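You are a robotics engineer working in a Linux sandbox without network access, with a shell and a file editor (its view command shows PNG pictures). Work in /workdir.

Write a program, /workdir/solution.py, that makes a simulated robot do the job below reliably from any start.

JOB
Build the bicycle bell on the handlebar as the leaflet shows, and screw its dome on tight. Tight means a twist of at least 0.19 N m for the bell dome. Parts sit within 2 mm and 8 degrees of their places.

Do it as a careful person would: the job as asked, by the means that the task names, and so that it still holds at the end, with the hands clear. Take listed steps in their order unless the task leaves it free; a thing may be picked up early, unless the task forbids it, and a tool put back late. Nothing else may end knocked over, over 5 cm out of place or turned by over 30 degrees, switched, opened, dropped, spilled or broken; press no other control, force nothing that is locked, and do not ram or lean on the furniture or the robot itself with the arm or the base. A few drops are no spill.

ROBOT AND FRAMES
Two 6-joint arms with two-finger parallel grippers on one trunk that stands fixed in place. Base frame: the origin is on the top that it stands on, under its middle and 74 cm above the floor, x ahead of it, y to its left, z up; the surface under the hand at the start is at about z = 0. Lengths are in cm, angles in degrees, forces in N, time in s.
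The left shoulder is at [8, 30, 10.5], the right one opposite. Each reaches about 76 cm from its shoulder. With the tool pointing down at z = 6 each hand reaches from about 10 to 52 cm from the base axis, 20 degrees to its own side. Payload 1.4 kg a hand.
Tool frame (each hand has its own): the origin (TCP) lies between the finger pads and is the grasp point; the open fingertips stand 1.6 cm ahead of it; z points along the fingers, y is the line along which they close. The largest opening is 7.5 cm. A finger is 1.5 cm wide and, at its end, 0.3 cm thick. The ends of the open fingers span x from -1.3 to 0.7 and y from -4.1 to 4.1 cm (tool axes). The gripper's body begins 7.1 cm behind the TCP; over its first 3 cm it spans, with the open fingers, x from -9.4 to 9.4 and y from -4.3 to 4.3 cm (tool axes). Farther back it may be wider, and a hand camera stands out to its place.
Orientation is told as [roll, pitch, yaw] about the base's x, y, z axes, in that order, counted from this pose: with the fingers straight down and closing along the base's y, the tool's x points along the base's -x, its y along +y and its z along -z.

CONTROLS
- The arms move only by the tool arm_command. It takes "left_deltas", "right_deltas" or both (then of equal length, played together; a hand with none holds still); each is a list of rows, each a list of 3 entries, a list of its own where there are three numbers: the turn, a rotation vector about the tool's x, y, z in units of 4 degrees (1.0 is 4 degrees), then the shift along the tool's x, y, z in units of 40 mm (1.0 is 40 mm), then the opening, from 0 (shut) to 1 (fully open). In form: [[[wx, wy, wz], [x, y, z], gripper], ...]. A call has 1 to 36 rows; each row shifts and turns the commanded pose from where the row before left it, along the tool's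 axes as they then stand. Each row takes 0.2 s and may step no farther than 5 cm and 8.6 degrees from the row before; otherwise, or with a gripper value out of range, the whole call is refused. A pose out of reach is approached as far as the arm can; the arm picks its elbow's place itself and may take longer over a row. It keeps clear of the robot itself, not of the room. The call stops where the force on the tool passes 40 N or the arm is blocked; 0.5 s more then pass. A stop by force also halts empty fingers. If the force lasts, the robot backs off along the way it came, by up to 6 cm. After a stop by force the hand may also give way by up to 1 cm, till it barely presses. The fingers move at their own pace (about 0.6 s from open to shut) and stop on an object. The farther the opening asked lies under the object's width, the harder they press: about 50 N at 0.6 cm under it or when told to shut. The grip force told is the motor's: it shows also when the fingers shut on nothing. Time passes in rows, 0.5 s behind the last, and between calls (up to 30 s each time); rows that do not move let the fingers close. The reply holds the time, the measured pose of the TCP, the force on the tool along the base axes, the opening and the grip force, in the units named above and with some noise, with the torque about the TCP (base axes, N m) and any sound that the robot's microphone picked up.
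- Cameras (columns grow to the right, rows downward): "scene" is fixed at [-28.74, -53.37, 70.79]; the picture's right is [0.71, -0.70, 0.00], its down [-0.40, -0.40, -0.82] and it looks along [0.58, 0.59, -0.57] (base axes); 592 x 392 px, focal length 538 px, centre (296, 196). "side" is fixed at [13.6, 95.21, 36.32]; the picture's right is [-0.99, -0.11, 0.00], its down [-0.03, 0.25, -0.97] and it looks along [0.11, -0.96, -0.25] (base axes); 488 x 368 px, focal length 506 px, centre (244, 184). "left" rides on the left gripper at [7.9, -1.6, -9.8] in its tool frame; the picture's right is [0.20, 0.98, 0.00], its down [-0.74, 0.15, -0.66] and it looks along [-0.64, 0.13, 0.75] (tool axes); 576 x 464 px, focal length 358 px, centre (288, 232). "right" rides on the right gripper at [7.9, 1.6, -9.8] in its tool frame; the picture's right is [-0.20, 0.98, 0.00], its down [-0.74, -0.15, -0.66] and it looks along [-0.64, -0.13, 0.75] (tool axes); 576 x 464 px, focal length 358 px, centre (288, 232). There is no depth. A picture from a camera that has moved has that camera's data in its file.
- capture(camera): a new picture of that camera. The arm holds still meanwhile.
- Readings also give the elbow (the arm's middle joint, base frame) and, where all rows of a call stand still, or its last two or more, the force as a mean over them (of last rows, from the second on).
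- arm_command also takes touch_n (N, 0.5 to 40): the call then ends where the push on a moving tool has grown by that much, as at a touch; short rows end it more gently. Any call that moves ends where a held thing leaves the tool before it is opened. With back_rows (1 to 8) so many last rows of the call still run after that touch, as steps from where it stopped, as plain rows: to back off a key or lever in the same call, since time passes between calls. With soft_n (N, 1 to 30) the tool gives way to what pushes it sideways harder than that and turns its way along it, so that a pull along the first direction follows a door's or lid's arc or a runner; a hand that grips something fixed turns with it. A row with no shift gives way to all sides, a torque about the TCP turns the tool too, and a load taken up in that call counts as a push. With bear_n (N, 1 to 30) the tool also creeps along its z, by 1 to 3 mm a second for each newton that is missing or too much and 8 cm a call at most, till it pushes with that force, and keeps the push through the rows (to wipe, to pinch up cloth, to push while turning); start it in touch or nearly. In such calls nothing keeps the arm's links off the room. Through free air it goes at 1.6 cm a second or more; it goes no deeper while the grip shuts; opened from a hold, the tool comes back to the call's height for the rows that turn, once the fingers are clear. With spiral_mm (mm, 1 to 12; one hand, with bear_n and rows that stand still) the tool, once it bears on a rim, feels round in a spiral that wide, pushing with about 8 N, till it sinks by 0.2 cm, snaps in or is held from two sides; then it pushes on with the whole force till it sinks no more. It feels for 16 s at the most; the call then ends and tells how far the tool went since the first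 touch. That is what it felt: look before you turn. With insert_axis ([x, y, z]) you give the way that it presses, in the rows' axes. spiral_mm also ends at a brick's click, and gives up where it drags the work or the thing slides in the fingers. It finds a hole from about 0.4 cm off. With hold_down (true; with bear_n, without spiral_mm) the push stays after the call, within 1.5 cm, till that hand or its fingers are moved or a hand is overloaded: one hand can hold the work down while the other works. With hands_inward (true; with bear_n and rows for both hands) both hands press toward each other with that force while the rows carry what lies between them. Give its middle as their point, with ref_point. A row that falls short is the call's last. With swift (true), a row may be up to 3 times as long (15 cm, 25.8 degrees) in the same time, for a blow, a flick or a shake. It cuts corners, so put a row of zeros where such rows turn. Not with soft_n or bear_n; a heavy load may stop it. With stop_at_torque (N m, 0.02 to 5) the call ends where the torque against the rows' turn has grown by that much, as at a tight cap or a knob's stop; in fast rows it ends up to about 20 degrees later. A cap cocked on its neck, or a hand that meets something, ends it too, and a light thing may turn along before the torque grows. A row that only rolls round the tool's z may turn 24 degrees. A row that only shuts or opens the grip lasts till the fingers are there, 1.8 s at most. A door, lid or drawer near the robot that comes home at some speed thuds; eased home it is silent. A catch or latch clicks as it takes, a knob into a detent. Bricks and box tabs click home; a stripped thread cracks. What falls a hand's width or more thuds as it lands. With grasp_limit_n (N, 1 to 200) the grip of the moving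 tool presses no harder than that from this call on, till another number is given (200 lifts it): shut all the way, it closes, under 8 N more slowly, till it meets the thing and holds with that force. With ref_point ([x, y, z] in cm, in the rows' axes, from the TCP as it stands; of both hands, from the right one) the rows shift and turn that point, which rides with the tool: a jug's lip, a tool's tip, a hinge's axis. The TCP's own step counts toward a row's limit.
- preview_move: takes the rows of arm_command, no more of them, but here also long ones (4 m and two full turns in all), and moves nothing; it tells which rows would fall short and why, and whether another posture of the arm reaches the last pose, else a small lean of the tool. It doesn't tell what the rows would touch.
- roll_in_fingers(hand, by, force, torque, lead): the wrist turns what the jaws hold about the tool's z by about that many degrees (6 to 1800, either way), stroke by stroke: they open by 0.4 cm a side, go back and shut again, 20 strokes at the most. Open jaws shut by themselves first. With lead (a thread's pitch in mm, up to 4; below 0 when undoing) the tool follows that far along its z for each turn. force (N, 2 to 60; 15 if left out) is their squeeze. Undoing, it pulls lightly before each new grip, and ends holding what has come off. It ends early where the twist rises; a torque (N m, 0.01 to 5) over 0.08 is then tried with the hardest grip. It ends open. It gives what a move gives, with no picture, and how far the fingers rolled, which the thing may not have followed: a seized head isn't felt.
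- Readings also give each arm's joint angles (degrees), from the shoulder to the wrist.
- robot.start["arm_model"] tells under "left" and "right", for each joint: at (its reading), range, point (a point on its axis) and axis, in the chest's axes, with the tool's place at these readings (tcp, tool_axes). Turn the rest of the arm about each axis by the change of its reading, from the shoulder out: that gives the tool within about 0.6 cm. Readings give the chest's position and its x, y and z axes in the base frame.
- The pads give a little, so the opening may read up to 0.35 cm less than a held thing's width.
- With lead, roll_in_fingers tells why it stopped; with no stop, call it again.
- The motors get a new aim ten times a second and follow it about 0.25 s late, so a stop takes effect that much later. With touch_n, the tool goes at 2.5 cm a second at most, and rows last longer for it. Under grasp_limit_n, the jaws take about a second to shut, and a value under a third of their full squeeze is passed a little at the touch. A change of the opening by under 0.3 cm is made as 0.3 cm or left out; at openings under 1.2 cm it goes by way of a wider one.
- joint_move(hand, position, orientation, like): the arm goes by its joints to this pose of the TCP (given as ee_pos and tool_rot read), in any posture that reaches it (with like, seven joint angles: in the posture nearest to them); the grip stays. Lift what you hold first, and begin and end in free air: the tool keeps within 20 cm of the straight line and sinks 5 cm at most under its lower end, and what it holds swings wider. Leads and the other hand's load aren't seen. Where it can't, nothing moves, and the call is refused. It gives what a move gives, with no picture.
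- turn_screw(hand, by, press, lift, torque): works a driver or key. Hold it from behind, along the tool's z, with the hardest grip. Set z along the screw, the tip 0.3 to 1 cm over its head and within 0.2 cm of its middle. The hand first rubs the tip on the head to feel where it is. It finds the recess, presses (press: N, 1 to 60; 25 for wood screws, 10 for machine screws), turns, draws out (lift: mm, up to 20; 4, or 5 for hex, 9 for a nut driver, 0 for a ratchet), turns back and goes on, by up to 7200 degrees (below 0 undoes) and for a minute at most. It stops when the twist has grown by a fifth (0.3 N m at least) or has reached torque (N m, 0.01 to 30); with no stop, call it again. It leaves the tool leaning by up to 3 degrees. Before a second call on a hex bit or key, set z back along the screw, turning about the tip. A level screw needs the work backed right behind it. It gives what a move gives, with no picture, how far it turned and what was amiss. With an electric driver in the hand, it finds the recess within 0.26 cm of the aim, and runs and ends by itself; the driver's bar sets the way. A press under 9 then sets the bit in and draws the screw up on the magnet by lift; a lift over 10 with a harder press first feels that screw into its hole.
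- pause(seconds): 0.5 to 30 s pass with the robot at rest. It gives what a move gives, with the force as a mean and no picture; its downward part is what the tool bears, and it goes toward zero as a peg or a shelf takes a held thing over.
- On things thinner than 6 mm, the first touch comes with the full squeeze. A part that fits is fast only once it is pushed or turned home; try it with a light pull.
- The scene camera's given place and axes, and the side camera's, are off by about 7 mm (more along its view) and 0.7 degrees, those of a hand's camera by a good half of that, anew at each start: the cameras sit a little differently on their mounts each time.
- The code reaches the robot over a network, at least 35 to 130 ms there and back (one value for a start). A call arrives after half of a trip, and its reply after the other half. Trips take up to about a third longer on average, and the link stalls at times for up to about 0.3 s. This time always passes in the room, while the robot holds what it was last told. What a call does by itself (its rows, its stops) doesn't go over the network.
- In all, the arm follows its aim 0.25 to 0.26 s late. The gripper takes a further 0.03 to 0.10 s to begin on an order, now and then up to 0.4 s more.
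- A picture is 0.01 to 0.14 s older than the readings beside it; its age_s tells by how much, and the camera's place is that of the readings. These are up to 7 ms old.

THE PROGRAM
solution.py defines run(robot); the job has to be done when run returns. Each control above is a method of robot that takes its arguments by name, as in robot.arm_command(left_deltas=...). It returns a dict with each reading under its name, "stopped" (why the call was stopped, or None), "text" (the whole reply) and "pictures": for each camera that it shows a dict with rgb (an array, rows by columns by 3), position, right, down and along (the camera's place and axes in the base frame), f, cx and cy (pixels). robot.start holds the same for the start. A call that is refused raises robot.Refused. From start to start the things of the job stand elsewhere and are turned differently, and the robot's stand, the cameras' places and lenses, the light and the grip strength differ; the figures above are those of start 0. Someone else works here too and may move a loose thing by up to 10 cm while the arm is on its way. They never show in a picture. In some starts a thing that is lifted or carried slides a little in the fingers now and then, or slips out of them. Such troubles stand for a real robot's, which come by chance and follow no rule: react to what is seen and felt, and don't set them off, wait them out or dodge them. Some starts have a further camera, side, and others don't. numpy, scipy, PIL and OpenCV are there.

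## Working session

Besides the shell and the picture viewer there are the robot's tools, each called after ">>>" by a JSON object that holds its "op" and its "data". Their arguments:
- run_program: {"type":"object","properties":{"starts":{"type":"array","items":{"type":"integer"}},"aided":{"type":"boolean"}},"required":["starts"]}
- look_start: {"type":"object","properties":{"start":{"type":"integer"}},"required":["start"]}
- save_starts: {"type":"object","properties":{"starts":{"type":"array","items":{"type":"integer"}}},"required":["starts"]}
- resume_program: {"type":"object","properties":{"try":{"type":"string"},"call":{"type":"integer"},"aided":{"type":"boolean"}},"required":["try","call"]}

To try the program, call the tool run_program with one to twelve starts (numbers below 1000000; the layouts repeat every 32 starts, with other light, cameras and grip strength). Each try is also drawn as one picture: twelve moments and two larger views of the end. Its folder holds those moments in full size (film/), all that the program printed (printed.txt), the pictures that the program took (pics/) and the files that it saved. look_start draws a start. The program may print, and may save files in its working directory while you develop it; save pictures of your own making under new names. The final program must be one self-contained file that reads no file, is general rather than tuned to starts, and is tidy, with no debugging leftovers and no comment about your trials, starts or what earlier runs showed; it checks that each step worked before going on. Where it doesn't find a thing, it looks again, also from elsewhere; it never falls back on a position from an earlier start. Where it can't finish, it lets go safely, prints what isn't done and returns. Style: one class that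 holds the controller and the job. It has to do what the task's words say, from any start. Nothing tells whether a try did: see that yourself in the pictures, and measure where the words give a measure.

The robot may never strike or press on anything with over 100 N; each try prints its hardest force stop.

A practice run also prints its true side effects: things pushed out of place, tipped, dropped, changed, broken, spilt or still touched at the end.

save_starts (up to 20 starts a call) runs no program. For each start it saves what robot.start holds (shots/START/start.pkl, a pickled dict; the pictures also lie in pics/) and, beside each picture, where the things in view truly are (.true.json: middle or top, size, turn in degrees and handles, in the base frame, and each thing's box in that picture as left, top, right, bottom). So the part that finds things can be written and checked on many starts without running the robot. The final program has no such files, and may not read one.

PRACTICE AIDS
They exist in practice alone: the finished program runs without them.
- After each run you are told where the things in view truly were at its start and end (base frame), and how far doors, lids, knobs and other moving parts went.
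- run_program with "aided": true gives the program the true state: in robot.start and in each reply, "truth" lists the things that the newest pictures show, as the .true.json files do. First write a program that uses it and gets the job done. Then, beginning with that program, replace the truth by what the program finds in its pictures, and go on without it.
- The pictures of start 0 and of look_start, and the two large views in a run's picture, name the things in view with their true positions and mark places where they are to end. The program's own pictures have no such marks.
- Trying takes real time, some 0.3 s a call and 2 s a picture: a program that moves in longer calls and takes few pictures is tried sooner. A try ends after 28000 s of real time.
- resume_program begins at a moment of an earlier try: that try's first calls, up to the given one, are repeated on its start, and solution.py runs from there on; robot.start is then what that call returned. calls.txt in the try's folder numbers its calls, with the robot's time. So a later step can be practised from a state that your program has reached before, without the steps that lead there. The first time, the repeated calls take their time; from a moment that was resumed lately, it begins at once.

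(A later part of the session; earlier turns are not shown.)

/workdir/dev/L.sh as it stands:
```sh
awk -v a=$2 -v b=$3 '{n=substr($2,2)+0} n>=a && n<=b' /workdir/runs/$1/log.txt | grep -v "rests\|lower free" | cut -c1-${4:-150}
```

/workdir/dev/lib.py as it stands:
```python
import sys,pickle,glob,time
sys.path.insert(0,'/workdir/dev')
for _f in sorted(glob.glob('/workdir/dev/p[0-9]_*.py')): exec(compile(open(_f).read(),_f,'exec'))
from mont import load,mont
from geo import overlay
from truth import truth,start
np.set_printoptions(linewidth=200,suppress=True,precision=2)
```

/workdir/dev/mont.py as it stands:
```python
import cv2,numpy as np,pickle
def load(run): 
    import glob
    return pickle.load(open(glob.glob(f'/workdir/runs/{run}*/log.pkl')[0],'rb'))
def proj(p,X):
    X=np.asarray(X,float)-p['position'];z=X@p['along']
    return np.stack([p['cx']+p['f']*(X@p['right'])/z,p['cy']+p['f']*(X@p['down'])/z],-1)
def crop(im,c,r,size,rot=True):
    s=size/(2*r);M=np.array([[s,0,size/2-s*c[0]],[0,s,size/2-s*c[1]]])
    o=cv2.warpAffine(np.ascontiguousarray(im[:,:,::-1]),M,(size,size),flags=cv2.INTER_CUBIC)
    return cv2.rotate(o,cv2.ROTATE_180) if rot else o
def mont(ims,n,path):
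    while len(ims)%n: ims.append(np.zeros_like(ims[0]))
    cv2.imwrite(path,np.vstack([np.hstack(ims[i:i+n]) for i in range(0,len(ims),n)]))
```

```bash
cd /workdir/dev; grep -n "stroke\|start\|fast\|twists\|TROUBLE\|regrip" ../runs/040_start309/log.txt | cut -c1-200 | head -70
```

```text
228: 490.6 #363 start [-0.09  0.03  0.4 ] [-1.0, 0.3, 4.9] [-0.13, 0.14, 0.06]
229: 504.7 #373 fast 2.25 0.15 -7.8
230: 511.4 #377 regrip [-0.06 -0.34  0.06  0.05  0.03  0.12]
231: 515.0 #379 stroke 112 [0.4, -1.0, 0.5] [-0.03, -0.01, 0.07]
232: 519.9 #382 regrip [-0.39 -0.12  0.07  0.02 -0.06 -0.23]
233: 524.0 #384 stroke 182 [1.8, -1.2, 3.3] [0.25, 0.09, 0.08]
234: 529.9 #388 regrip [-0.28  0.05 -0.14 -0.07 -0.05  0.1 ]
235: 533.3 #390 stroke 252 [-0.5, 0.1, -0.6] [-0.32, 0.0, 0.08]
236: 540.1 #395 regrip [-0.36 -0.26 -0.03  0.01 -0.1   0.32]
237: 543.4 #397 stroke 322 [1.4, -1.4, -0.8] [-0.08, -0.09, 0.06]
238: 550.2 #402 regrip [-0.11  0.32 -0.24 -0.03  0.04  0.12]
239: 553.6 #404 stroke 392 [0.9, -0.9, 0.2] [-0.01, 0.05, 0.05]
240: 560.4 #409 regrip [-0.03 -0.12 -0.05 -0.05 -0.    0.25]
241: 563.5 #411 stroke 462 [2.9, -2.7, -0.1] [0.26, 0.06, 0.02]
242: 568.6 #414 regrip [ 0.11 -0.1   0.05 -0.05 -0.09 -0.3 ]
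243: 571.6 #416 stroke 532 [0.4, -1.5, 5.2] [0.25, 0.12, 0.05]
244: 577.1 #420 regrip [-0.47 -0.06 -0.12  0.01 -0.04  0.11]
245: 580.3 #422 stroke 602 [-0.7, 1.1, -0.4] [-0.39, -0.05, 0.07]
246: 586.8 #427 regrip [ 0.25  0.29  0.04 -0.11  0.1   0.05]
247: 590.3 #429 stroke 672 [0.1, -0.2, 0.1] [-0.37, -0.05, 0.03]
248: 595.2 #432 regrip [ 0.08  0.05 -0.05 -0.03 -0.02 -0.15]
249: 598.4 #434 stroke 742 [-0.6, -0.1, 0.1] [-0.25, -0.11, 0.04]
250: 603.1 #437 regrip [ 0.03 -0.04  0.05 -0.05  0.05 -0.15]
251: 606.3 #439 stroke 812 [1.0, -3.1, 2.4] [0.17, 0.06, 0.06]
252: 612.3 #443 regrip [-0.03 -0.1  -0.34  0.04 -0.08  0.24]
253: 615.5 #445 stroke 882 [2.1, -2.5, 0.6] [0.2, 0.08, 0.03]
254: 621.2 #449 regrip [-0.22 -0.23 -0.04 -0.01 -0.07 -0.05]
255: 625.1 #451 stroke 952 [-1.3, 2.3, -0.2] [-0.21, -0.12, 0.07]
256: 630.0 #454 regrip [-0.    0.11 -0.05 -0.02 -0.04 -0.11]
257: 633.4 #456 stroke 1022 [-0.4, 0.3, 1.8] [0.24, 0.02, 0.05]
258: 639.1 #460 regrip [-0.11 -0.07 -0.04  0.02 -0.06 -0.06]
259: 642.3 #462 stroke 1092 [-0.7, 2.4, -1.0] [-0.23, -0.12, 0.09]
260: 648.0 #466 regrip [-0.17 -0.15 -0.04 -0.05 -0.03  0.13]
261: 651.7 #468 stroke 1162 [0.7, -1.3, -1.1] [0.14, -0.04, 0.05]
262: 658.3 #473 regrip [-0.03 -0.12  0.05  0.08  0.   -0.01]
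263: 662.2 #475 stroke 1232 [0.4, 1.1, -1.4] [-0.34, -0.12, 0.08]
264: 667.9 #479 regrip [-0.25 -0.09 -0.03  0.02 -0.04 -0.06]
265: 671.1 #481 stroke 1302 [1.0, -3.2, 2.9] [0.3, 0.14, 0.03]
266: 676.7 #485 regrip [-0.03 -0.11 -0.14 -0.03  0.04  0.17]
267: 679.9 #487 stroke 1372 [0.5, -4.6, -0.3] [0.32, 0.08, 0.01]
268: 685.7 #491 regrip [-0.25 -0.08 -0.23 -0.   -0.08  0.02]
269: 689.0 #493 stroke 1442 [0.6, -2.1, 1.1] [0.11, 0.02, 0.06]
270: 695.8 #498 regrip [ 0.3   0.02 -0.16 -0.09  0.06 -0.25]
271: 699.3 #500 stroke 1512 [-0.1, 0.7, 3.6] [-0.04, 0.02, 0.05]
272: 704.1 #503 regrip [-0.03 -0.13  0.16  0.01 -0.05 -0.2 ]
273: 707.4 #505 stroke 1582 [0.7, -1.1, 3.4] [0.08, 0.05, 0.06]
274: 713.3 #509 regrip [-0.   -0.26  0.05  0.05 -0.01  0.13]
275: 716.7 #511 stroke 1652 [0.4, 2.0, -0.6] [0.04, 0.01, 0.08]
276: 722.6 #515 regrip [-0.25 -0.08 -0.13  0.04 -0.05  0.12]
277: 725.8 #517 stroke 1722 [0.4, -2.1, 1.1] [-0.03, -0.01, 0.05]
278: 731.6 #521 regrip [-0.11 -0.06 -0.14 -0.03 -0.03 -0.03]
279: 734.8 #523 stroke 1792 [0.5, 1.8, -1.5] [0.02, -0.05, 0.07]
280: 740.5 #527 regrip [-0.36  0.12 -0.23 -0.01 -0.07 -0.1 ]
281: 744.5 #529 stroke 1862 [0.2, 0.0, 1.4] [0.06, 0.08, 0.02]
282: 749.4 #532 regrip [-0.22 -0.23 -0.03  0.04 -0.08 -0.08]
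283: 752.9 #534 stroke 1932 [1.8, -3.1, 2.0] [0.16, 0.07, 0.04]
284: 757.6 #537 regrip [-0.17 -0.15  0.16  0.08 -0.01 -0.06]
285: 761.6 #539 stroke 2002 [1.7, -2.1, 1.4] [-0.07, 0.0, 0.05]
286: 767.3 #543 regrip [ 0.03 -0.02 -0.25  0.03  0.02  0.02]
287: 770.8 #545 stroke 2072 [0.9, -1.2, 1.9] [-0.16, 0.0, 0.05]
288: 777.3 #550 regrip [-0.03 -0.11 -0.24 -0.07 -0.09  0.12]
289: 780.6 #552 stroke 2142 [0.1, -1.8, 0.2] [0.02, 0.0, 0.08]
290: 785.6 #555 regrip [ 0.   -0.27 -0.04 -0.01 -0.08 -0.09]
291: 789.6 #557 stroke 2212 [-0.7, 1.1, -0.9] [0.06, 0.02, 0.06]
292: 789.6 #557 TROUBLE the dome does not get tight
300: 801.6 #566 TROUBLE the base of the bell is not to be seen
310: 821.8 #574 TROUBLE the base of the bell is not to be seen
318: 843.3 #582 TROUBLE the base of the bell is not to be seen
326: 851.8 #589 TROUBLE the base of the bell is not to be seen
334: 866.4 #600 TROUBLE the base of the bell is not to be seen
```

```bash
cd /workdir/dev; dmesg 2>/dev/null | grep -i "out of memory\|oom-kill\|killed process" | tail -5; sh L.sh 040_start309 557 612 170 | head -60
```

```text
 789.6 #557 stroke 2212 [-0.7, 1.1, -0.9] [0.06, 0.02, 0.06]
 789.6 #557 TROUBLE the dome does not get tight
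 792.4 #560 anchor bell 0.47 0.44 [-0.18  0.41  0.7   0.11  0.05 -0.34]
 792.4 #560 inspect bridge 0.05 0.52 [-0.32  0.22 -3.67 -0.    0.    0.53]
 792.4 #560 inspect striker 0.08 0.98 [ -1.05  -2.14 -85.19  -0.     0.01   1.13]
 792.4 #560 inspect dome 0.58 1.0 [-0.15 -1.72 -2.66  0.    0.02 -0.41]
 792.4 #560 == check dome
 799.0 #563 anchor bell 0.31 0.18 [-0.24  0.13 -0.34 -0.36  0.   -0.19]
 801.6 #566 anchor bell 0.5 0.11 [ 0.96  0.15  0.1  -0.03 -0.27  0.08]
 801.6 #566 TROUBLE the base of the bell is not to be seen
 804.9 #569 anchor bell 0.44 0.08 [ 0.06  0.31  0.32 -0.14 -0.16 -0.05]
 811.3 #571 anchor bell 0.54 0.31 [-0.37  0.27  0.13  0.02  0.06 -0.11]
 811.3 #571 inspect bridge 0.07 0.66 [-0.2   0.66  4.78  0.01 -0.    0.08]
 811.3 #571 inspect striker 0.12 0.94 [  4.31  -3.15 -56.27  -0.01  -0.    -0.09]
 811.3 #571 inspect dome 0.55 1.0 [ 0.14  0.64  5.61  0.   -0.01 -0.37]
 811.3 #571 astray dome 0.4 1.0 [ 2.08  0.23 -0.15 -0.12 -0.18  0.78]
 811.3 #571 == check dome
 821.8 #574 anchor bell 0.41 0.13 [ 0.57  0.41 -0.16 -0.45 -0.36 -0.18]
 821.8 #574 TROUBLE the base of the bell is not to be seen
 823.0 #576 anchor bell 0.38 0.14 [-0.23  0.09 -0.94 -0.53 -0.19 -0.18]
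 831.0 #578 anchor bell 0.5 0.35 [-0.17  0.08  0.04 -0.11 -0.15  0.09]
 831.0 #578 inspect bridge 0.08 0.61 [ 0.57 -0.5   1.26 -0.   -0.01  0.23]
 831.0 #578 inspect striker 0.12 0.97 [ 3.19  3.16 58.5   0.02 -0.01  1.06]
 831.0 #578 inspect dome 0.65 1.0 [ 0.37 -0.01 -0.48  0.01  0.   -0.31]
 831.0 #578 == check dome
 843.3 #582 anchor bell 0.48 0.1 [ 0.49  0.13 -0.28 -0.41 -0.4  -0.1 ]
 843.3 #582 TROUBLE the base of the bell is not to be seen
 844.5 #584 anchor bell 0.37 0.15 [ 0.28 -0.33 -0.57 -0.67 -0.3  -0.64]
 844.5 #584 inspect bridge 0.02 0.48 [-0.01  0.02  1.98 -0.   -0.    0.04]
 844.5 #584 inspect striker 0.12 0.91 [-3.88 -3.    6.04 -0.01  0.01 -0.07]
 844.5 #584 inspect dome 0.56 1.0 [-1.11  2.01  1.48  0.03  0.01 -0.05]
 844.5 #584 == check dome
 850.0 #587 anchor bell 0.35 0.18 [-0.11  0.25 -0.31 -0.41 -0.04 -0.2 ]
 851.8 #589 anchor bell 0.47 0.1 [ 0.64 -0.08  0.24 -0.04 -0.25  0.07]
 851.8 #589 TROUBLE the base of the bell is not to be seen
 855.0 #592 anchor bell 0.46 0.08 [ 0.06  0.2   0.12 -0.06 -0.09  0.  ]
 857.7 #594 anchor bell 0.44 0.16 [-0.33  0.23 -0.42 -0.34 -0.17  0.01]
 857.7 #594 inspect bridge 0.09 0.77 [-0.2  -0.15 -3.91 -0.01 -0.    0.68]
 857.7 #594 inspect striker 0.09 0.96 [ -1.67   1.01 -86.09  -0.    -0.     0.53]
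 857.7 #594 inspect dome 0.6 1.0 [ 0.83  0.55 -1.16  0.04  0.03 -0.33]
 857.7 #594 == check dome
 866.4 #600 anchor bell 0.48 0.09 [ 0.57  0.24 -0.28 -0.4  -0.31 -0.18]
 866.4 #600 TROUBLE the base of the bell is not to be seen
 868.0 #602 anchor bell 0.39 0.13 [-0.2   0.14  0.04 -0.41 -0.19 -0.26]
 880.2 #605 anchor bell 0.39 0.36 [-0.04  0.72 -0.06  0.04  0.05 -0.05]
 880.2 #605 inspect bridge 0.07 0.47 [ 0.05 -0.14  3.58 -0.   -0.    0.03]
 880.2 #605 inspect striker 0.1 0.95 [ -0.1   -0.73 -37.37  -0.    -0.     0.75]
 880.2 #605 inspect dome 0.54 1.0 [ 0.04 -0.28 -1.45  0.03 -0.01 -0.44]
 880.2 #605 == check dome
 898.3 #612 anchor bell 0.36 0.15 [-0.24  0.05 -0.56 -0.48 -0.14 -0.18]
 898.3 #612 TROUBLE the base of the bell is not to be seen
```

```bash
cd /workdir/dev; sh L.sh 040_start297 300 480 190 | grep -v "rests\|lower" | head -90; cat h1.py
```

```text
 452.8 #300 anchor bell 0.2 0.73 [-0.12  0.35 -0.17  0.04  0.04  0.07]
 452.8 #300 hold bridge [0.59 0.59] [ 0.01 -0.37 -0.07  0.01 -0.01 -0.  ] TRUE dz -0.13 free -0.12 tilt 10
 452.8 #300 home? [-0.37  0.31 -0.18 -0.07  0.13 -0.12]
 454.5 #301 release 0.9 [0.3  0.27 0.27 0.26 0.26]
 456.4 #302 == check bridge
 456.4 #303 anchor bell 0.28 0.76 [-0.21 -0.38  0.21 -0.09 -0.12 -0.01]
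 456.4 #303 inspect bridge 0.25 0.55 [ 0.6   0.42 -1.32  0.01 -0.   -0.07]
 464.4 #305 anchor bell 0.53 0.59 [ 0.28  0.63  0.08  0.14 -0.01 -0.04]
 464.4 #305 inspect bridge 0.8 0.73 [-2.59 -0.23 -0.43 -0.03  0.02 -0.09]
 464.4 #305 == check lever
 464.4 #306 anchor bell 0.53 0.6 [ 0.04  0.06 -0.03 -0.   -0.    0.  ]
 464.4 #306 inspect lever 0.61 0.51 [ 0.59 -1.04 -5.06 -0.02  0.01  0.04]
 464.4 #306 grasp seated lever right 0.23 1.68
 473.4 #310 anchor bell 0.48 0.66 [-0.    0.28 -0.21  0.12  0.15 -0.06]
 475.4 #312 anchor bell 0.47 0.51 [ 0.2   0.29 -0.05  0.03  0.01 -0.02]
 480.6 #317 grip 1.58 42.8
 480.6 #317 off [-0.   -0.04  0.   -0.08  0.   -0.05]
 482.9 #319 release 0.9 [0.3 0.3 0.3 0.3 0.3]
 484.7 #321 anchor bell 0.47 0.57 [-0.02 -0.16  0.04 -0.03 -0.04  0.03]
 484.7 #321 inspect lever 0.76 0.56 [ 0.61 -2.37 -1.11 -0.01  0.   -0.08]
 484.7 #321 == check bridge
 484.7 #322 anchor bell 0.47 0.57 [-0.01 -0.1  -0.02 -0.02 -0.01  0.  ]
 484.7 #322 inspect bridge 0.71 0.92 [-2.14  0.66 -0.08 -0.01  0.02  0.04]
 484.7 #322 == advance striker
 484.7 #322 no plan 5937.55 5935.24
 484.7 #322 drag striker 4.71 60 left 5.21 [6.76 1.81 0.  ] [-4.97 37.78 14.44 14.52 27.71  1.62]
 513.9 #325 anchor board 0.78 0.24 [-0.    0.   -0.09 -0.15 -0.1  -0.01]
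 525.7 #332 dragging 0.0 [-0.08  0.05 -0.23  0.    0.06 -0.31]
 530.6 #334 TROUBLE the striker lay out of easy reach
 552.8 #344 spotted striker 0.49 1.0 [-115.8   134.71    0.16   10.5    25.09    1.64]
 552.8 #344 == check bridge
 552.8 #345 anchor bell 0.57 0.09 [ 0.13 -0.21  0.25  0.22 -0.13  0.06]
 562.5 #348 anchor bell 0.47 0.71 [0.3  0.85 0.52 0.06 0.18 0.01]
 562.5 #348 inspect bridge 0.84 0.65 [-1.65 -1.6   1.03 -0.01  0.02 -0.15]
 562.5 #348 == check lever
 562.5 #349 anchor bell 0.46 0.72 [ 0.08  0.11  0.13  0.01 -0.   -0.01]
 562.5 #349 inspect lever 0.63 0.53 [ 1.61 -4.05 -2.31 -0.03  0.01 -0.06]
 562.5 #349 == advance striker
 562.5 #349 plan striker right stop 0 total 18.91 efforts 13.67 13.67 pick [ 43.76 -22.12 120.22  11.06  24.59   2.36] put [ 43.76 -22.12 120.22  11.06  24.59   2.36] w 0.78
 562.5 #349 drag striker inf 13.67 inf inf inf 
 562.5 #349 tight route [-2.04 -2.07 -2.48 -2.58 -2.65 -2.   -0.98 -0.98 -0.98 -0.98 -0.98 -0.66] 0.42
 589.0 #352 anchor board 0.54 0.3 [ 0.03  0.03 -1.21 -0.77  0.64  0.09]
 589.0 #352 hover striker [ 0.17  0.19  0.11  0.4   0.34  0.12 -0.2   0.09] 1.0 [ 1.62 -0.05 -4.85 -1.28  1.09  0.21]
 589.0 #352 TROUBLE the striker is no longer where it was
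 664.2 #372 tight route [-0.91 -0.91 -0.91 -0.91 -1.7  -3.66 -0.91 -0.91 -0.91 -0.91 -1.7  -3.66] -1.66
 706.4 #386 tight route [-1.02 -1.02 -1.02 -1.02 -1.02 -3.18 -1.02 -1.02 -1.02 -1.02 -1.02 -3.18] -1.18
 724.0 #391 spotted striker 0.47 1.0 [-116.06  136.1     2.24   10.58   25.12    1.63]
 724.0 #391 == check bridge
 724.0 #392 anchor bell 0.61 0.08 [-0.59 -0.3  -0.24  0.13  0.04  0.09]
 733.6 #395 anchor bell 0.53 0.86 [-0.52  0.3  -0.32 -0.04  0.18  0.07]
 733.6 #395 inspect bridge 0.86 0.67 [-1.52  0.68  0.81 -0.    0.   -0.05]
 733.6 #395 == check lever
 733.6 #396 anchor bell 0.53 0.87 [-0.07  0.11 -0.04 -0.    0.    0.01]
 733.6 #396 inspect lever 0.74 0.62 [ 1.46 -2.39 -1.28 -0.02 -0.01  0.06]
 733.6 #396 == advance striker
 733.6 #396 no plan 37.54 32.3
 733.6 #396 drag striker inf 60 inf inf inf 
 733.6 #396 TROUBLE the striker lay out of easy reach
 773.5 #402 tight route [-0.89 -0.89 -0.89 -0.89 -0.89 -3.04 -0.89 -0.89 -0.89 -0.89 -0.89 -3.04] -1.04
 789.8 #406 spotted striker 0.64 0.6 [134.96 117.7   -4.95  10.47  25.3    1.58]
 789.8 #406 == check bridge
 789.8 #407 anchor bell 0.59 0.16 [-0.09 -0.06  0.26  0.18  0.21 -0.2 ]
 789.8 #407 inspect bridge 0.0 0.0 [ 0.  0. -0.  0.  0.  0.]
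 800.6 #410 anchor bell 0.39 0.87 [-0.08  0.6   0.02 -0.    0.03  0.1 ]
 800.6 #410 inspect bridge 0.85 0.79 [-3.08  0.6  -0.46  0.01  0.01  0.02]
 800.6 #410 == check lever
 800.6 #411 anchor bell 0.39 0.86 [ 0.02  0.12 -0.02  0.   -0.01  0.  ]
 800.6 #411 inspect lever 0.66 0.59 [ 1.39 -3.29  0.4  -0.    0.01  0.05]
 800.6 #411 == advance striker
 800.6 #411 no plan 39.61 34.37
 800.6 #411 drag striker inf 60 inf inf inf 
 800.6 #411 TROUBLE the striker lay out of easy reach
 853.9 #421 tight route [-0.9  -0.9  -0.9  -0.9  -0.9  -3.05 -0.9  -0.9  -0.9  -0.9  -0.9  -3.05] -1.05
 863.3 #423 spotted striker 0.49 1.0 [-115.42  135.69   -0.25   10.51   25.09    1.64]
 863.3 #423 == check bridge
 863.3 #424 anchor bell 0.6 0.08 [ 0.01 -0.14  0.1   0.21 -0.11  0.07]
 873.7 #427 anchor bell 0.4 0.85 [-0.02  0.65  0.11 -0.11 -0.01  0.03]
 873.7 #427 inspect bridge 0.82 0.81 [-2.74  0.95 -0.34 -0.01  0.01  0.03]
 873.7 #427 == check lever
 873.7 #428 anchor bell 0.39 0.85 [-0.06  0.22 -0.02  0.01  0.02 -0.02]
 873.7 #428 inspect lever 0.64 0.66 [ 3.37 -3.87 -0.33 -0.02 -0.01  0.14]
 873.7 #428 == advance striker
 873.7 #428 no plan 33.88 28.63
 873.7 #428 drag striker inf 60 inf inf inf 
 873.7 #428 TROUBLE the striker lay out of easy reach
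 928.4 #438 spotted striker 0.49 1.0 [-135.96 -117.16    3.2    10.46   25.32    1.64]
 928.4 #438 == check bridge
 928.4 #439 anchor bell 0.59 0.35 [-0.08  0.18 -0.22 -0.07  0.04 -0.21]
 928.4 #439 inspect bridge 0.0 0.0 [ 0.  0. -0.  0.  0.  0.]
 940.4 #442 anchor bell 0.35 0.84 [-0.23  0.79 -0.11  0.02 -0.02  0.01]
# free-depth scatter of holds in logged runs
from lib import *
import os
def replay(run):
    st,C=pickle.load(open(f'/workdir/runs/{run}/calls.pkl','rb'))
    return st,C
def builder(run,n):
    b=object.__new__(BellBuilder);vars(b).update(pickle.load(open(f'/workdir/runs/{run}/state{n}.pkl','rb')));return b
def states(run): return sorted(int(f.split('state')[-1][:-4]) for f in glob.glob(f'/workdir/runs/{run}/state*.pkl'))
def pic_at(b,C,n):
    _,kw,o=C[n-1];h=kw['camera'];k=n-1
    while C[k][0] in('capture','preview_move'): k-=1
    b.reading=C[k][2];b.robot=NS(capture=lambda camera:o,show=lambda *a:None,say=lambda *a:None);p=b.look(h);p.rgb=o['pictures'][h]['rgb'];return p
_b=builder
def builder(run,n):
    b=_b(run,n)
    for k,v in dict(tried=[],glimpses=[],last_known=np.eye(4)).items(): vars(b).setdefault(k,v)
    b.say=lambda *a:print('   ',*[np.round(x,2) if isinstance(x,(float,np.floating,np.ndarray)) else x for x in a])
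    return b
_b2=builder
def builder(run,n):
    b=_b2(run,n)
    if not hasattr(b.arms['left'],'tinge'):
        st=replay(run)[0]
        for h in HANDS: b.arms[h].tinge=tinge_of(st['pictures'][h])
    return b
```

```bash
cd /workdir/dev; cat crops.py full.py; grep -n "striker" ../runs/040_start297/log.txt | grep -v rests | head -8 | cut -c1-200; sed -n 320,335p ../runs/040_start297/calls.txt | cut -c1-150; python full.py 040_start297:325,331,344,352
```

```text
# python crops.py RUN:call[,call..] ... : enlarged crops round the fingertips
import sys,pickle,numpy as np,cv2
from mont import mont
ims=[]
for a in sys.argv[1:]:
    run,ns=a.split(':');st,C=pickle.load(open(f'/workdir/runs/{run}/calls.pkl','rb'))
    off=int(open(f'/workdir/runs/{run}/calls.txt').read().strip().split('\n')[-1].split()[0])-len(C)
    for n in map(int,ns.split(',')):
        _,kw,o=C[n-1-off];h=kw['camera'];rgb=o['pictures'][h]['rgb'];cx=288;cy=200
        im=((rgb/255.)**.7*255).astype(np.uint8)[cy-110:cy+90,cx-100:cx+100][::-1,::-1,::-1]
        im=cv2.resize(im,(450,450),interpolation=cv2.INTER_CUBIC);cv2.putText(im,f'{run[-2:]} #{n}',(3,14),0,.5,(0,255,255));ims.append(im)
ims+=[0*ims[0]]*(-len(ims)%4)
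cv2.imwrite('/tmp/a.png',np.vstack([np.hstack(ims[i:i+4]) for i in range(0,len(ims),4)]))
# python full.py RUN:call,call ... : whole hand pictures, upright, 3 per row
import sys,pickle,numpy as np,cv2
ims=[]
for a in sys.argv[1:]:
    run,ns=a.split(':');st,C=pickle.load(open(f'/workdir/runs/{run}/calls.pkl','rb'))
    off=int(open(f'/workdir/runs/{run}/calls.txt').read().strip().split('\n')[-1].split()[0])-len(C)
    for n in map(int,ns.split(',')):
        _,kw,o=C[n-1-off];h=kw['camera'];rgb=o['pictures'][h]['rgb']
        im=np.ascontiguousarray(((rgb/255.)**.7*255).astype(np.uint8)[::-1,::-1,::-1]);im=cv2.resize(im,(576,464))
        cv2.putText(im,f'{run[-3:]} #{n} {h}',(3,14),0,.5,(0,255,255));ims.append(im)
ims+=[0*ims[0]]*(-len(ims)%3)
cv2.imwrite('/tmp/a.png',np.vstack([np.hstack(ims[i:i+3]) for i in range(0,len(ims),3)]))
32:  64.4 #28 spotted striker 0.79 0.42 [ -2.65   1.53 -39.8   12.58  27.21  -0.04]
228: 484.7 #322 == advance striker
230: 484.7 #322 drag striker 4.71 60 left 5.21 [6.76 1.81 0.  ] [-4.97 37.78 14.44 14.52 27.71  1.62]
234: 530.6 #334 TROUBLE the striker lay out of easy reach
244: 552.8 #344 spotted striker 0.49 1.0 [-115.8   134.71    0.16   10.5    25.09    1.64]
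252: 562.5 #349 == advance striker
253: 562.5 #349 plan striker right stop 0 total 18.91 efforts 13.67 13.67 pick [ 43.76 -22.12 120.22  11.06  24.59   2.36] put [ 43.76 -22.12 120.22  11.06  24.59   2.36] w 0.78
254: 562.5 #349 drag striker inf 13.67 inf inf inf 
320 484.7 s arm_command
321 484.9 s capture
322 486.8 s capture
323 511.1 s arm_command
324 513.9 s arm_command
325 514.0 s capture
326 518.2 s arm_command
327 519.1 s arm_command
328 520.0 s arm_command
329 520.9 s arm_command
330 521.7 s arm_command
331 521.9 s capture
332 525.7 s arm_command
333 529.4 s arm_command
334 530.6 s arm_command
335 531.6 s arm_command
```

View /tmp/a.png

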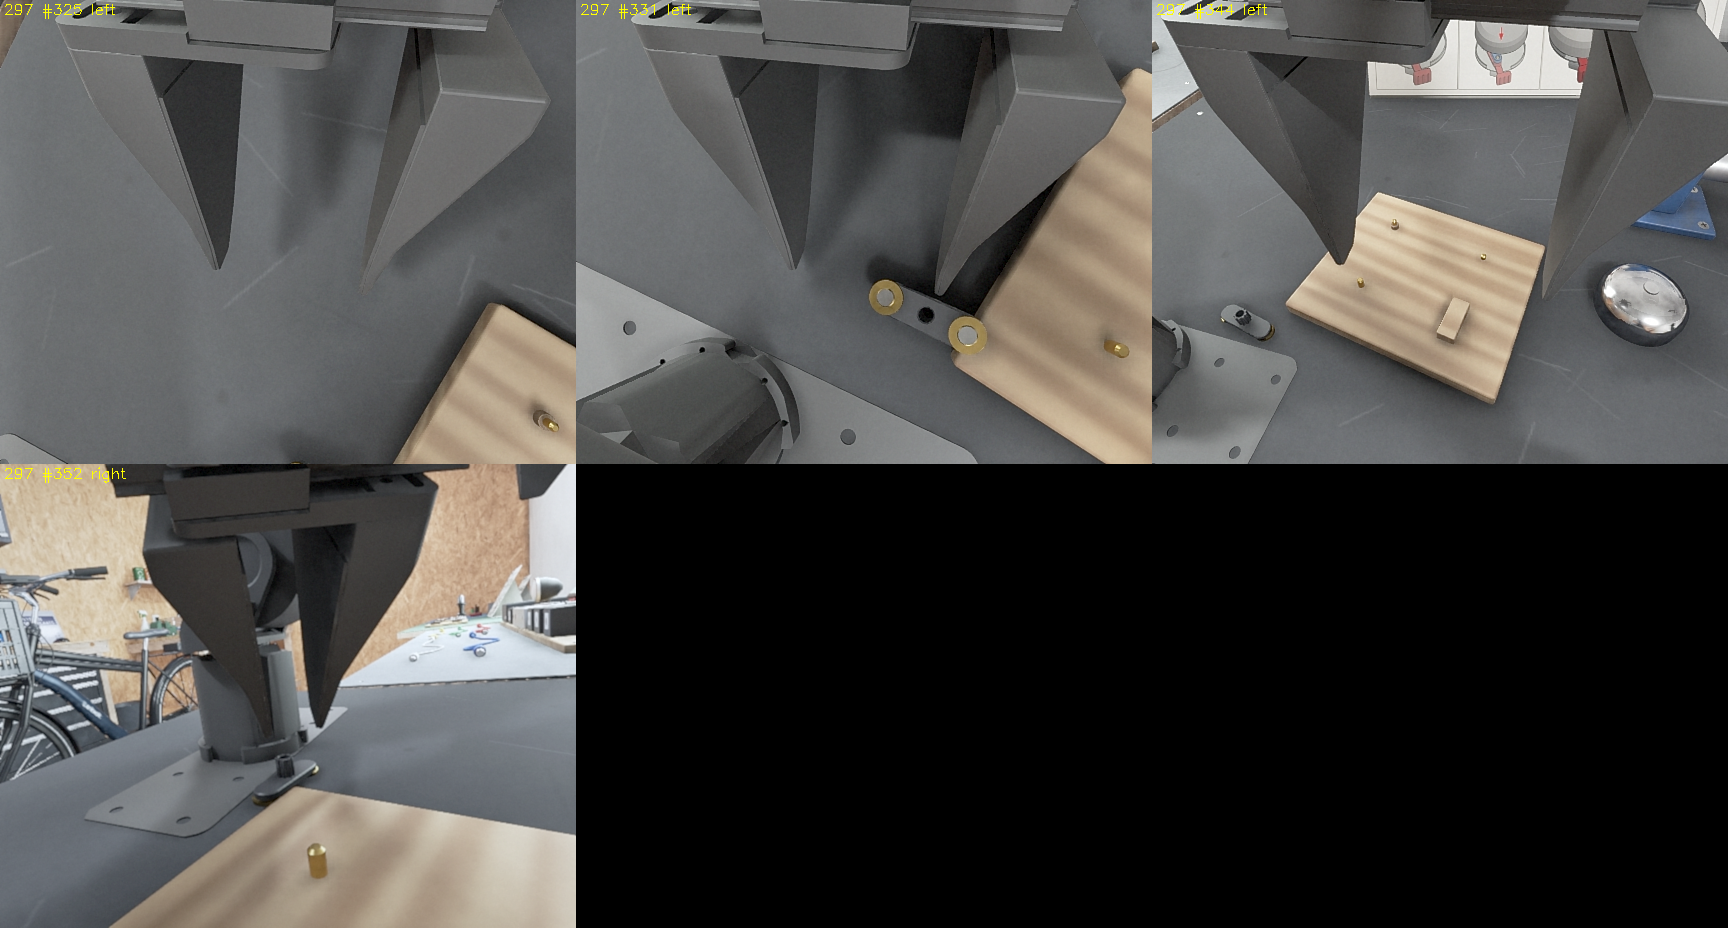

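```bash
cd /workdir/dev; grep -n "spotted striker\|drag\|plan striker" ../runs/037_start265/log.txt | head -4 | cut -c1-200; grep -n "spotted" ../runs/040_start297/log.txt | head -8 | cut -c1-200;  grep capture ../runs/040_start297/calls.txt | head -16 | cut -d' ' -f1 | tr '\n' ','; python full.py 040_start297:6,8,10,12,14,28; python - <<'EOF'
import json
print([ (t['name'],t.get('centre'),t.get('yaw'),t.get('tilt')) for t in json.load(open(sorted(__import__('glob').glob('/workdir/shots/9/pics/*scene*.true.json'))[0])) if 'strik' in t['name']] if 0 else '')
import pickle
st,C=pickle.load(open('/workdir/runs/040_start297/calls.pkl','rb'))
last=None
for i,(n,kw,o) in enumerate(C[:345]):
    for t in o.get('truth') or []:
        if t['name']=='striker':
            v=[round(x,1) for x in t['centre']]
            if v!=last: print(i+1,n,v,t.get('tilt'));last=v
EOF
```

```text
31:  58.4 #28 spotted striker 0.8 0.42 [ -1.58   0.89 -33.    12.47  26.99  -0.03]
182: 362.9 #237 plan striker left stop 29 total 4.62 efforts 1.84 0.82 pick [  8.64  29.16 -32.24  14.36  25.77   2.29] put [ 23.51  23.51 -87.75  28.    37.28   2.3 ] w 1.25
186: 390.7 #240 spotted striker 0.87 0.9 [-5.31  4.63 92.88 13.9  24.53  0.32]
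187: 390.7 #240 plan striker left stop 21 total 3.01 efforts 1.37 0.27 pick [  -3.55   -6.51 -111.89   13.94   23.24    2.69] put [   0.     -0.   -175.     16.12   -9.27    2.5 ] w 1.25
2:  64.4 #28 spotted lever 0.74 0.64 [-60.6   83.98 -88.62  37.06  -0.32   0.76]
4:  64.4 #28 spotted lever 0.71 0.87 [-60.78  82.81 -85.19  37.15  -0.22   0.58]
13:  64.4 #28 spotted gear 0.76 1.0 [ 0.35  0.09  1.4  20.43 18.4   1.39]
15:  64.4 #28 spotted bridge 0.73 1.0 [-1.93 -0.56 83.09 13.77 11.51  1.92]
17:  64.4 #28 spotted bridge 0.93 0.69 [-0.69  0.47 83.29 13.61 11.62  1.93]
32:  64.4 #28 spotted striker 0.79 0.42 [ -2.65   1.53 -39.8   12.58  27.21  -0.04]
47:  64.4 #28 spotted dome 0.43 0.86 [ 1.74  4.3  -2.26 19.35 -0.53 -0.16]
244: 552.8 #344 spotted striker 0.49 1.0 [-115.8   134.71    0.16   10.5    25.09    1.64]
5,7,9,11,13,15,18,20,22,24,26,28,30,41,50,52,
1 arm_command [14.4, 24.2, 0.8] 8
326 arm_command [13.6, 24.1, 0.8] 12
332 arm_command [10.8, 24.9, 0.7] 180Traceback (most recent call last):
  File "/workdir/dev/full.py", line 8, in <module>
    _,kw,o=C[n-1-off];h=kw['camera'];rgb=o['pictures'][h]['rgb']
                        ~~^^^^^^^^^^
KeyError: 'camera'
```

View /tmp/a.png

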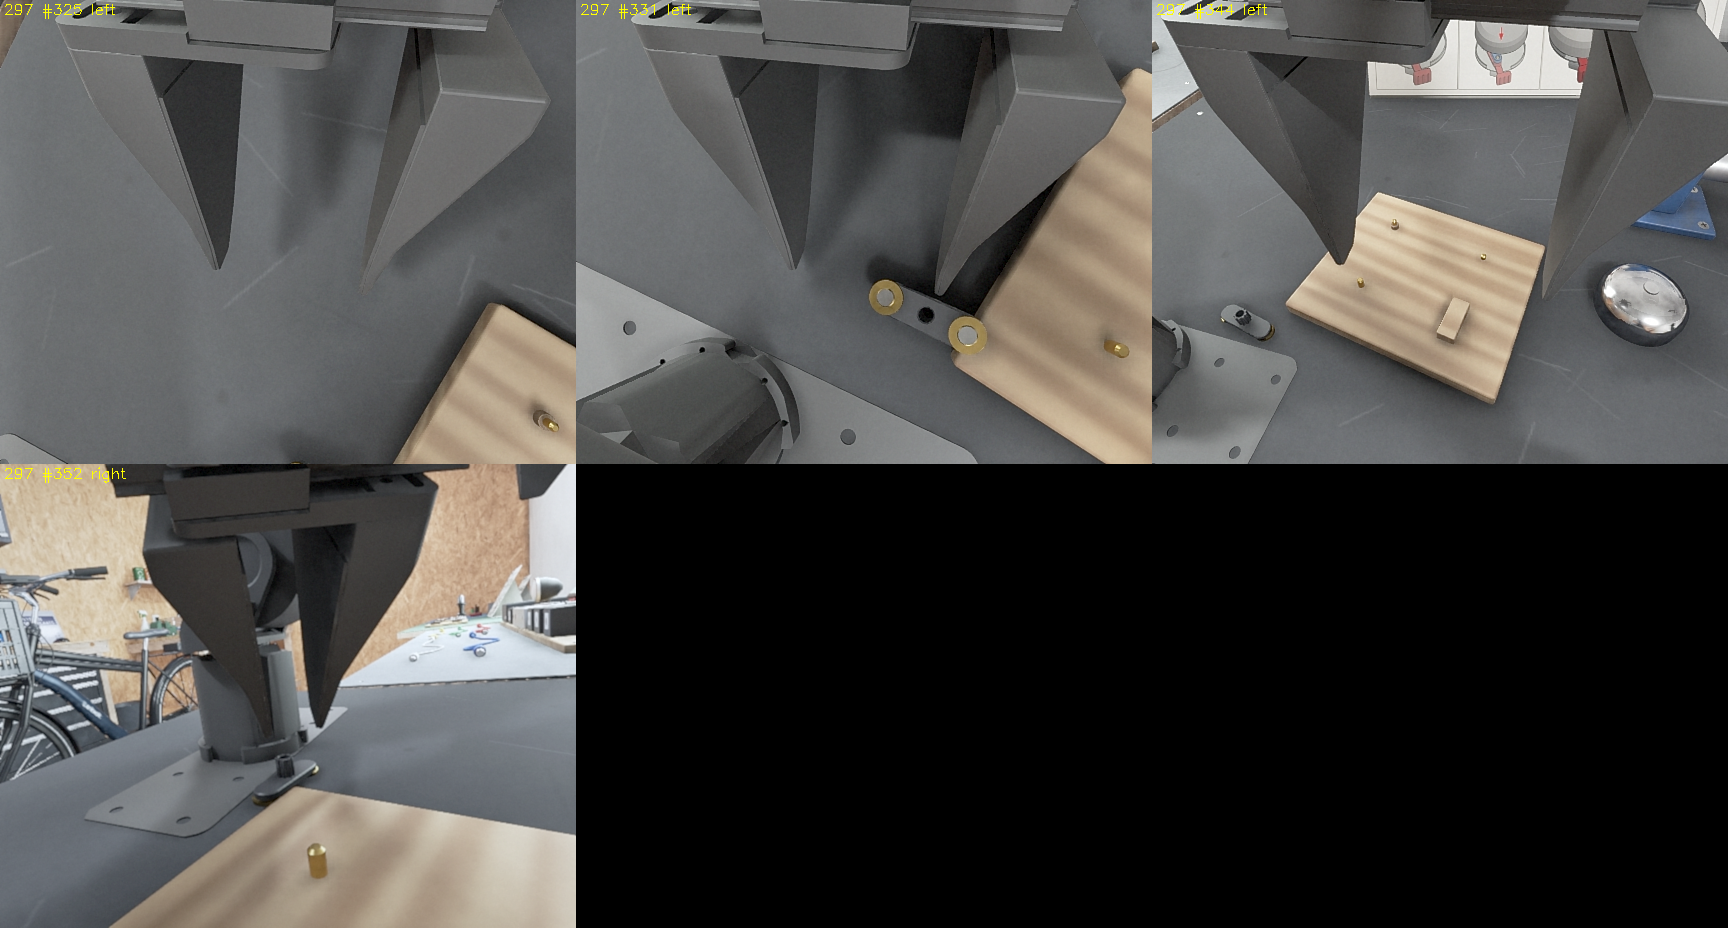

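```bash
cd /workdir/dev; sh L.sh 040_start291 60 575 200 | grep -v "rests\|lower\|anchor\|true\|touch\|inspect\|== check" | head -90
```

```text
 134.0 #70 hold lever [0.78 0.8 ] [-0.1  -0.62 -0.39  0.01  0.    0.  ] TRUE dz -0.13 free -0.04 tilt 2
 134.0 #70 home? [ 0.43  0.24 -0.29 -0.01 -0.01 -0.04]
 135.8 #71 release 0.0 [-0.3  -0.19 -0.08  0.03  0.14]
 137.6 #73 == advance gear
 137.6 #73 plan gear right stop 1 total 0.99 efforts 0.35 0.63 pick [  4.22   7.24 -60.3   35.13  10.7    3.48] put [ -6.27   6.29  89.65  29.83 -14.82   9.18] w 1.86
 144.1 #75 hover gear [ 0.6   0.6   1.04 -1.25  0.43  0.02 -0.   -0.04] 1.0 [ 0.07 -0.12 -0.09  0.18 -0.12  0.01]
 154.5 #85 close gear [0.38 0.38] 0.89 [-0.03 -0.01  0.14  0.57  0.16 -0.  ]
 159.2 #90 grip 1.08 5.1
 159.2 #90 TROUBLE the fingers missed the gear
 278.4 #137 tight route [-2.05 -2.05 -2.05 -2.05 -2.05 -1.98 -2.05 -2.05 -2.05 -2.05 -2.05 -1.98] 0.02
 291.2 #141 spotted gear 0.54 1.0 [ 29.16 111.09 110.54  55.79 -31.24   1.21]
 291.2 #142 grasp seated lever right 0.21 0.89
 316.2 #153 grip 0.7 59.2
 316.2 #153 off [ 0.    0.08  0.    0.07 -0.   -0.04]
 324.8 #163 release 0.9 [0.3 0.3 0.3 0.3 0.3]
 326.6 #165 grasp seated lever right 0.2 0.89
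 343.4 #178 grip 0.73 59.0
 343.4 #178 off [ 0.   -0.01  0.    0.05  0.   -0.12]
 345.5 #180 release 0.0 [-0.28 -0.2  -0.13 -0.02  0.09]
 347.3 #182 == advance gear
 347.3 #182 plan gear right stop 0 total 6.76 efforts 0.96 0.96 pick [  31.13   18.2  -116.19   56.5   -31.81    2.12] put [  31.13   18.2  -116.19   56.5   -31.81    2.12] w 1.86
 364.5 #185 hover gear [ 0.  0. -0. -0.  0. -0. -0. -0.] 1.0 [ 0.   -0.    0.16 -0.   -0.15 -0.  ]
 364.5 #185 TROUBLE the gear is no longer where it was
 536.8 #249 spotted gear 0.63 1.0 [ 35.96  22.28  62.27  42.12 -32.79   0.23]
 536.8 #250 == advance gear
 536.8 #250 plan gear right stop 3 total 3.12 efforts 0.15 1.59 pick [  0.44   1.97 -25.11  42.55 -32.99   2.12] put [ 41.59 -24.01 114.27  16.43   5.76   1.73] w 1.86
 552.0 #253 hover gear [ 0.    0.   -0.39  0.01 -0.01  0.01 -0.01 -0.04] 1.0 [-0.01  0.    0.53 -0.23  0.56 -0.  ]
 552.0 #253 TROUBLE the gear is no longer where it was
 719.1 #317 spotted gear 0.51 1.0 [ 31.55  41.62 100.16  39.    10.4    0.36]
 726.2 #321 == advance gear
 726.2 #321 no plan 43.61 6.04
 726.2 #321 drag gear 8.84 60 left 3.12 [ 2.   -3.46  0.  ] [ -9.94 -17.23 -59.43  40.08   9.68   1.79]
 756.5 #333 dragging 0.0 [-0.   -0.01 -0.34 -0.17  0.24  0.1 ]
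 760.0 #335 TROUBLE the gear lay out of easy reach
 774.9 #343 spotted gear 0.57 1.0 [47.73 79.78 95.6  35.   11.13  2.41]
 781.6 #347 grasp seated lever right 0.2 0.89
 799.6 #361 grip 0.73 59.4
 799.6 #361 off [ 0.    0.04 -0.    0.05 -0.   -0.09]
 801.7 #363 release 0.0 [-0.18 -0.11 -0.04  0.04  0.15]
 803.5 #365 == advance gear
 803.5 #365 plan gear left stop 0 total 7.18 efforts 0.52 0.52 pick [  26.98    6.56 -149.82   35.3    11.01    3.44] put [  26.98    6.56 -149.82   35.3    11.01    3.44] w 1.86
 824.5 #368 hover gear [ 0.65  0.7  -0.61 -1.27 -0.28  0.02  0.04  0.23] 1.0 [ 0.98 -2.06 -1.8   0.05 -0.24  0.1 ]
 835.8 #379 close gear [0.77 0.8 ] 1.0 [ 0.24 -0.48  0.69 -0.04  0.05  0.  ]
 842.2 #386 grip 1.68 42.1
 842.2 #386 off [-0.   -0.28  0.   -0.12 -0.    0.01]
 843.9 #388 hold gear [0.8  0.84] [-0.03  0.76  1.97  0.05 -0.03  0.  ] TRUE dz -0.14 free -0.27 tilt 75
 843.9 #388 meeting 4.56 2.94 [30.62  6.11  6.33] (array([-0.2, -0.8, -0.6]), array([-0.5, -0.4,  0.8])) (array([ 0.5,  0.6, -0.6]), array([-0.8,  0.2, -0.5])) 1.86
 862.0 #391 hold gear [0.83 0.83] [-0.01  0.36  0.75 -0.   -0.02  0.  ] TRUE dz -0.14 free -0.38 tilt 49
 870.9 #395 partner 0.62 0.94 [ 1.5   1.72  0.26  0.44 -1.09  0.32]
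 870.9 #395 offered [0.75 0.78] 0.78 [ 0.02 -0.24 -0.17 -0.03  0.01 -0.03]
 873.5 #398 partner 0.64 0.95 [ 0.47  0.73  0.2  -0.18  0.03  0.16]
 873.5 #398 offered [0.8 0.8] 0.78 [-0.08 -0.04 -0.11 -0.01  0.   -0.  ]
 878.1 #403 grip 1.01 0.0
 881.2 #407 grip 1.01 0.2
 882.2 #408 TROUBLE the other hand missed the gear
 900.9 #414 hold gear [0.84 0.84] [-0.    0.43 -0.05  0.    0.    0.  ] TRUE dz -0.43 free -0.12 tilt 89
 909.6 #423 release 0.9 [0.15 0.21 0.27 0.3  0.3 ]
 911.5 #425 grasp seated lever right 0.2 0.89
 935.0 #441 grip 0.73 58.8
 935.0 #441 off [-0.   -0.1  -0.   -0.07  0.   -0.05]
 937.2 #443 release 0.9 [0.17 0.17 0.17 0.17 0.17]
 939.0 #445 == advance gear
 939.0 #445 plan gear left stop 0 total 7.14 efforts 0.48 0.48 pick [   9.59    6.5  -104.93   16.22   -6.66    2.33] put [   9.59    6.5  -104.93   16.22   -6.66    2.33] w 1.86
 954.7 #448 hover gear [ 0.61  0.66 -1.11 -0.86 -0.04 -0.03  0.16  0.47] 1.0 [ 0.22 -0.08 -0.56  0.09 -0.12  0.05]
 954.7 #448 spotted gear 0.66 1.0 [ 16.22 119.3  117.92  16.2   -6.93   1.47]
 954.7 #448 plan gear left stop 0 total 8.16 efforts 1.5 1.5 pick [  19.53   -6.86 -103.63   15.97   -6.73    2.27] put [  19.53   -6.86 -103.63   15.97   -6.73    2.27] w 1.86
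 963.1 #450 hover gear [ 0.61  0.67 -1.01  0.54 -0.54 -0.13  0.27  0.61] 1.0 [ 0.29 -0.05  0.43 -0.07 -0.09  0.06]
 974.2 #461 close gear [0.81 0.81] 1.0 [0.01 0.01 0.03 0.09 0.27 0.  ]
 982.2 #470 grip 1.75 44.3
 982.2 #470 off [-0.    0.05 -0.   -0.03  0.   -0.12]
 983.9 #472 hold gear [0.83 0.83] [-0.    0.07  0.12 -0.1  -0.   -0.  ] TRUE dz -0.05 free 0.07 tilt 90
 983.9 #472 meeting 3.89 2.27 [28.5  11.05  6.09] (array([-0.1, -0.7, -0.7]), array([-0.4, -0.6,  0.7])) (array([ 0.5,  0.7, -0.6]), array([ 0.9, -0.5,  0.1])) 1.86
 998.6 #474 hold gear [0.85 0.85] [ 0.   -0.48  0.09 -0.01  0.    0.  ] TRUE dz -0.04 free -0.20 tilt 55
1009.8 #478 partner 0.65 0.96 [ 0.13  1.62 -1.06  0.58 -0.9   0.29]
1009.8 #478 offered [0.69 0.7 ] 0.79 [ 0.04  0.01  0.06 -0.    0.    0.01]
1012.3 #481 partner 0.65 0.9 [-0.39 -1.   -0.87 -0.15 -0.17  0.1 ]
1012.3 #481 offered [0.73 0.76] 0.78 [ 0.18  0.07  0.2   0.01 -0.01  0.01]
1016.0 #485 grip 0.88 0.0
1019.0 #489 grip 0.98 3.9
1020.1 #490 TROUBLE the other hand missed the gear
1041.2 #496 hold gear [0.84 0.86] [-0.01  1.77  0.21 -0.   -0.   -0.  ] TRUE dz -0.41 free 0.07 tilt 88
1050.8 #505 release 0.23 [0.02 0.08 0.13 0.19 0.25]
1052.7 #507 grasp seated lever right 0.2 0.89
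1077.3 #521 grip 0.7 59.2
1077.3 #521 off [-0.    0.05 -0.   -0.08 -0.   -0.06]
1079.4 #523 release 0.22 [-0.1  -0.02  0.07  0.14  0.21]
1081.2 #525 == advance gear
1081.2 #525 plan gear left stop 0 total 8.13 efforts 0.62 0.62 pick [ -10.32   13.8  -104.52   16.62   -6.59    2.3 ] put [ -10.32   13.8  -104.52   16.62   -6.59    2.3 ] w 1.86
1098.4 #528 hover gear [ 0.68  0.75 -1.37  1.5   0.15  0.11  0.19  0.44] 1.0 [-0.37  0.13  0.04  0.19 -0.03  0.07]
1098.4 #528 spotted gear 0.75 1.0 [ 16.46 121.5  117.71  16.43  -6.87   1.45]
```

```bash
cd /workdir/dev; grep "inspect lever" ../runs/040_start291/log.txt | cut -c1-120; python crops.py 040_start291:75,85,343,368,398,402,406,484
```

```text
 137.6 #73 inspect lever 0.75 0.89 [ 1.93 -4.95 -0.08  0.03  0.    0.09]
 291.2 #142 inspect lever 0.73 0.94 [ 2.12 -8.06  1.79 -0.02 -0.01  0.26]
 326.6 #165 inspect lever 0.71 0.67 [ 1.24 -3.36 -3.73  0.01  0.04 -0.03]
 347.3 #182 inspect lever 0.61 0.83 [ 2.59 -4.8  -2.57  0.02  0.01  0.08]
 536.8 #250 inspect lever 0.71 0.86 [ 3.31 -5.5  -3.45 -0.   -0.    0.02]
 726.2 #321 inspect lever 0.78 0.91 [ 3.01 -4.51 -3.19 -0.   -0.01  0.08]
 781.6 #347 inspect lever 0.78 0.94 [ 1.87 -4.31 -3.58 -0.02 -0.    0.13]
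 803.5 #365 inspect lever 0.73 0.85 [ 2.56 -5.41 -1.75  0.01  0.01  0.08]
 911.5 #425 inspect lever 0.65 0.93 [ 1.67 -5.49 -3.93 -0.    0.    0.12]
 939.0 #445 inspect lever 0.71 0.88 [ 1.92 -5.96  3.27 -0.   -0.02  0.11]
1052.7 #507 inspect lever 0.66 0.93 [ 2.1  -6.02  4.08 -0.01  0.    0.13]
1081.2 #525 inspect lever 0.74 0.84 [ 2.02 -4.31  1.36  0.    0.    0.06]
1208.4 #593 inspect lever 0.77 0.96 [ 1.93 -4.3  -0.33 -0.    0.02  0.17]
1385.6 #718 inspect lever 0.77 0.88 [ 2.5  -4.81  0.68 -0.01 -0.04  0.29]
1437.5 #766 inspect lever 0.71 0.48 [-0.45 -2.7  -1.23 -0.03  0.02 -0.04]
1554.1 #855 inspect lever 0.64 0.67 [-1.04 -1.03 -0.3  -0.02 -0.03  0.11]
1778.7 #969 inspect lever 0.83 0.35 [ 0.39 -1.58  2.56  0.02  0.02 -0.03]
```

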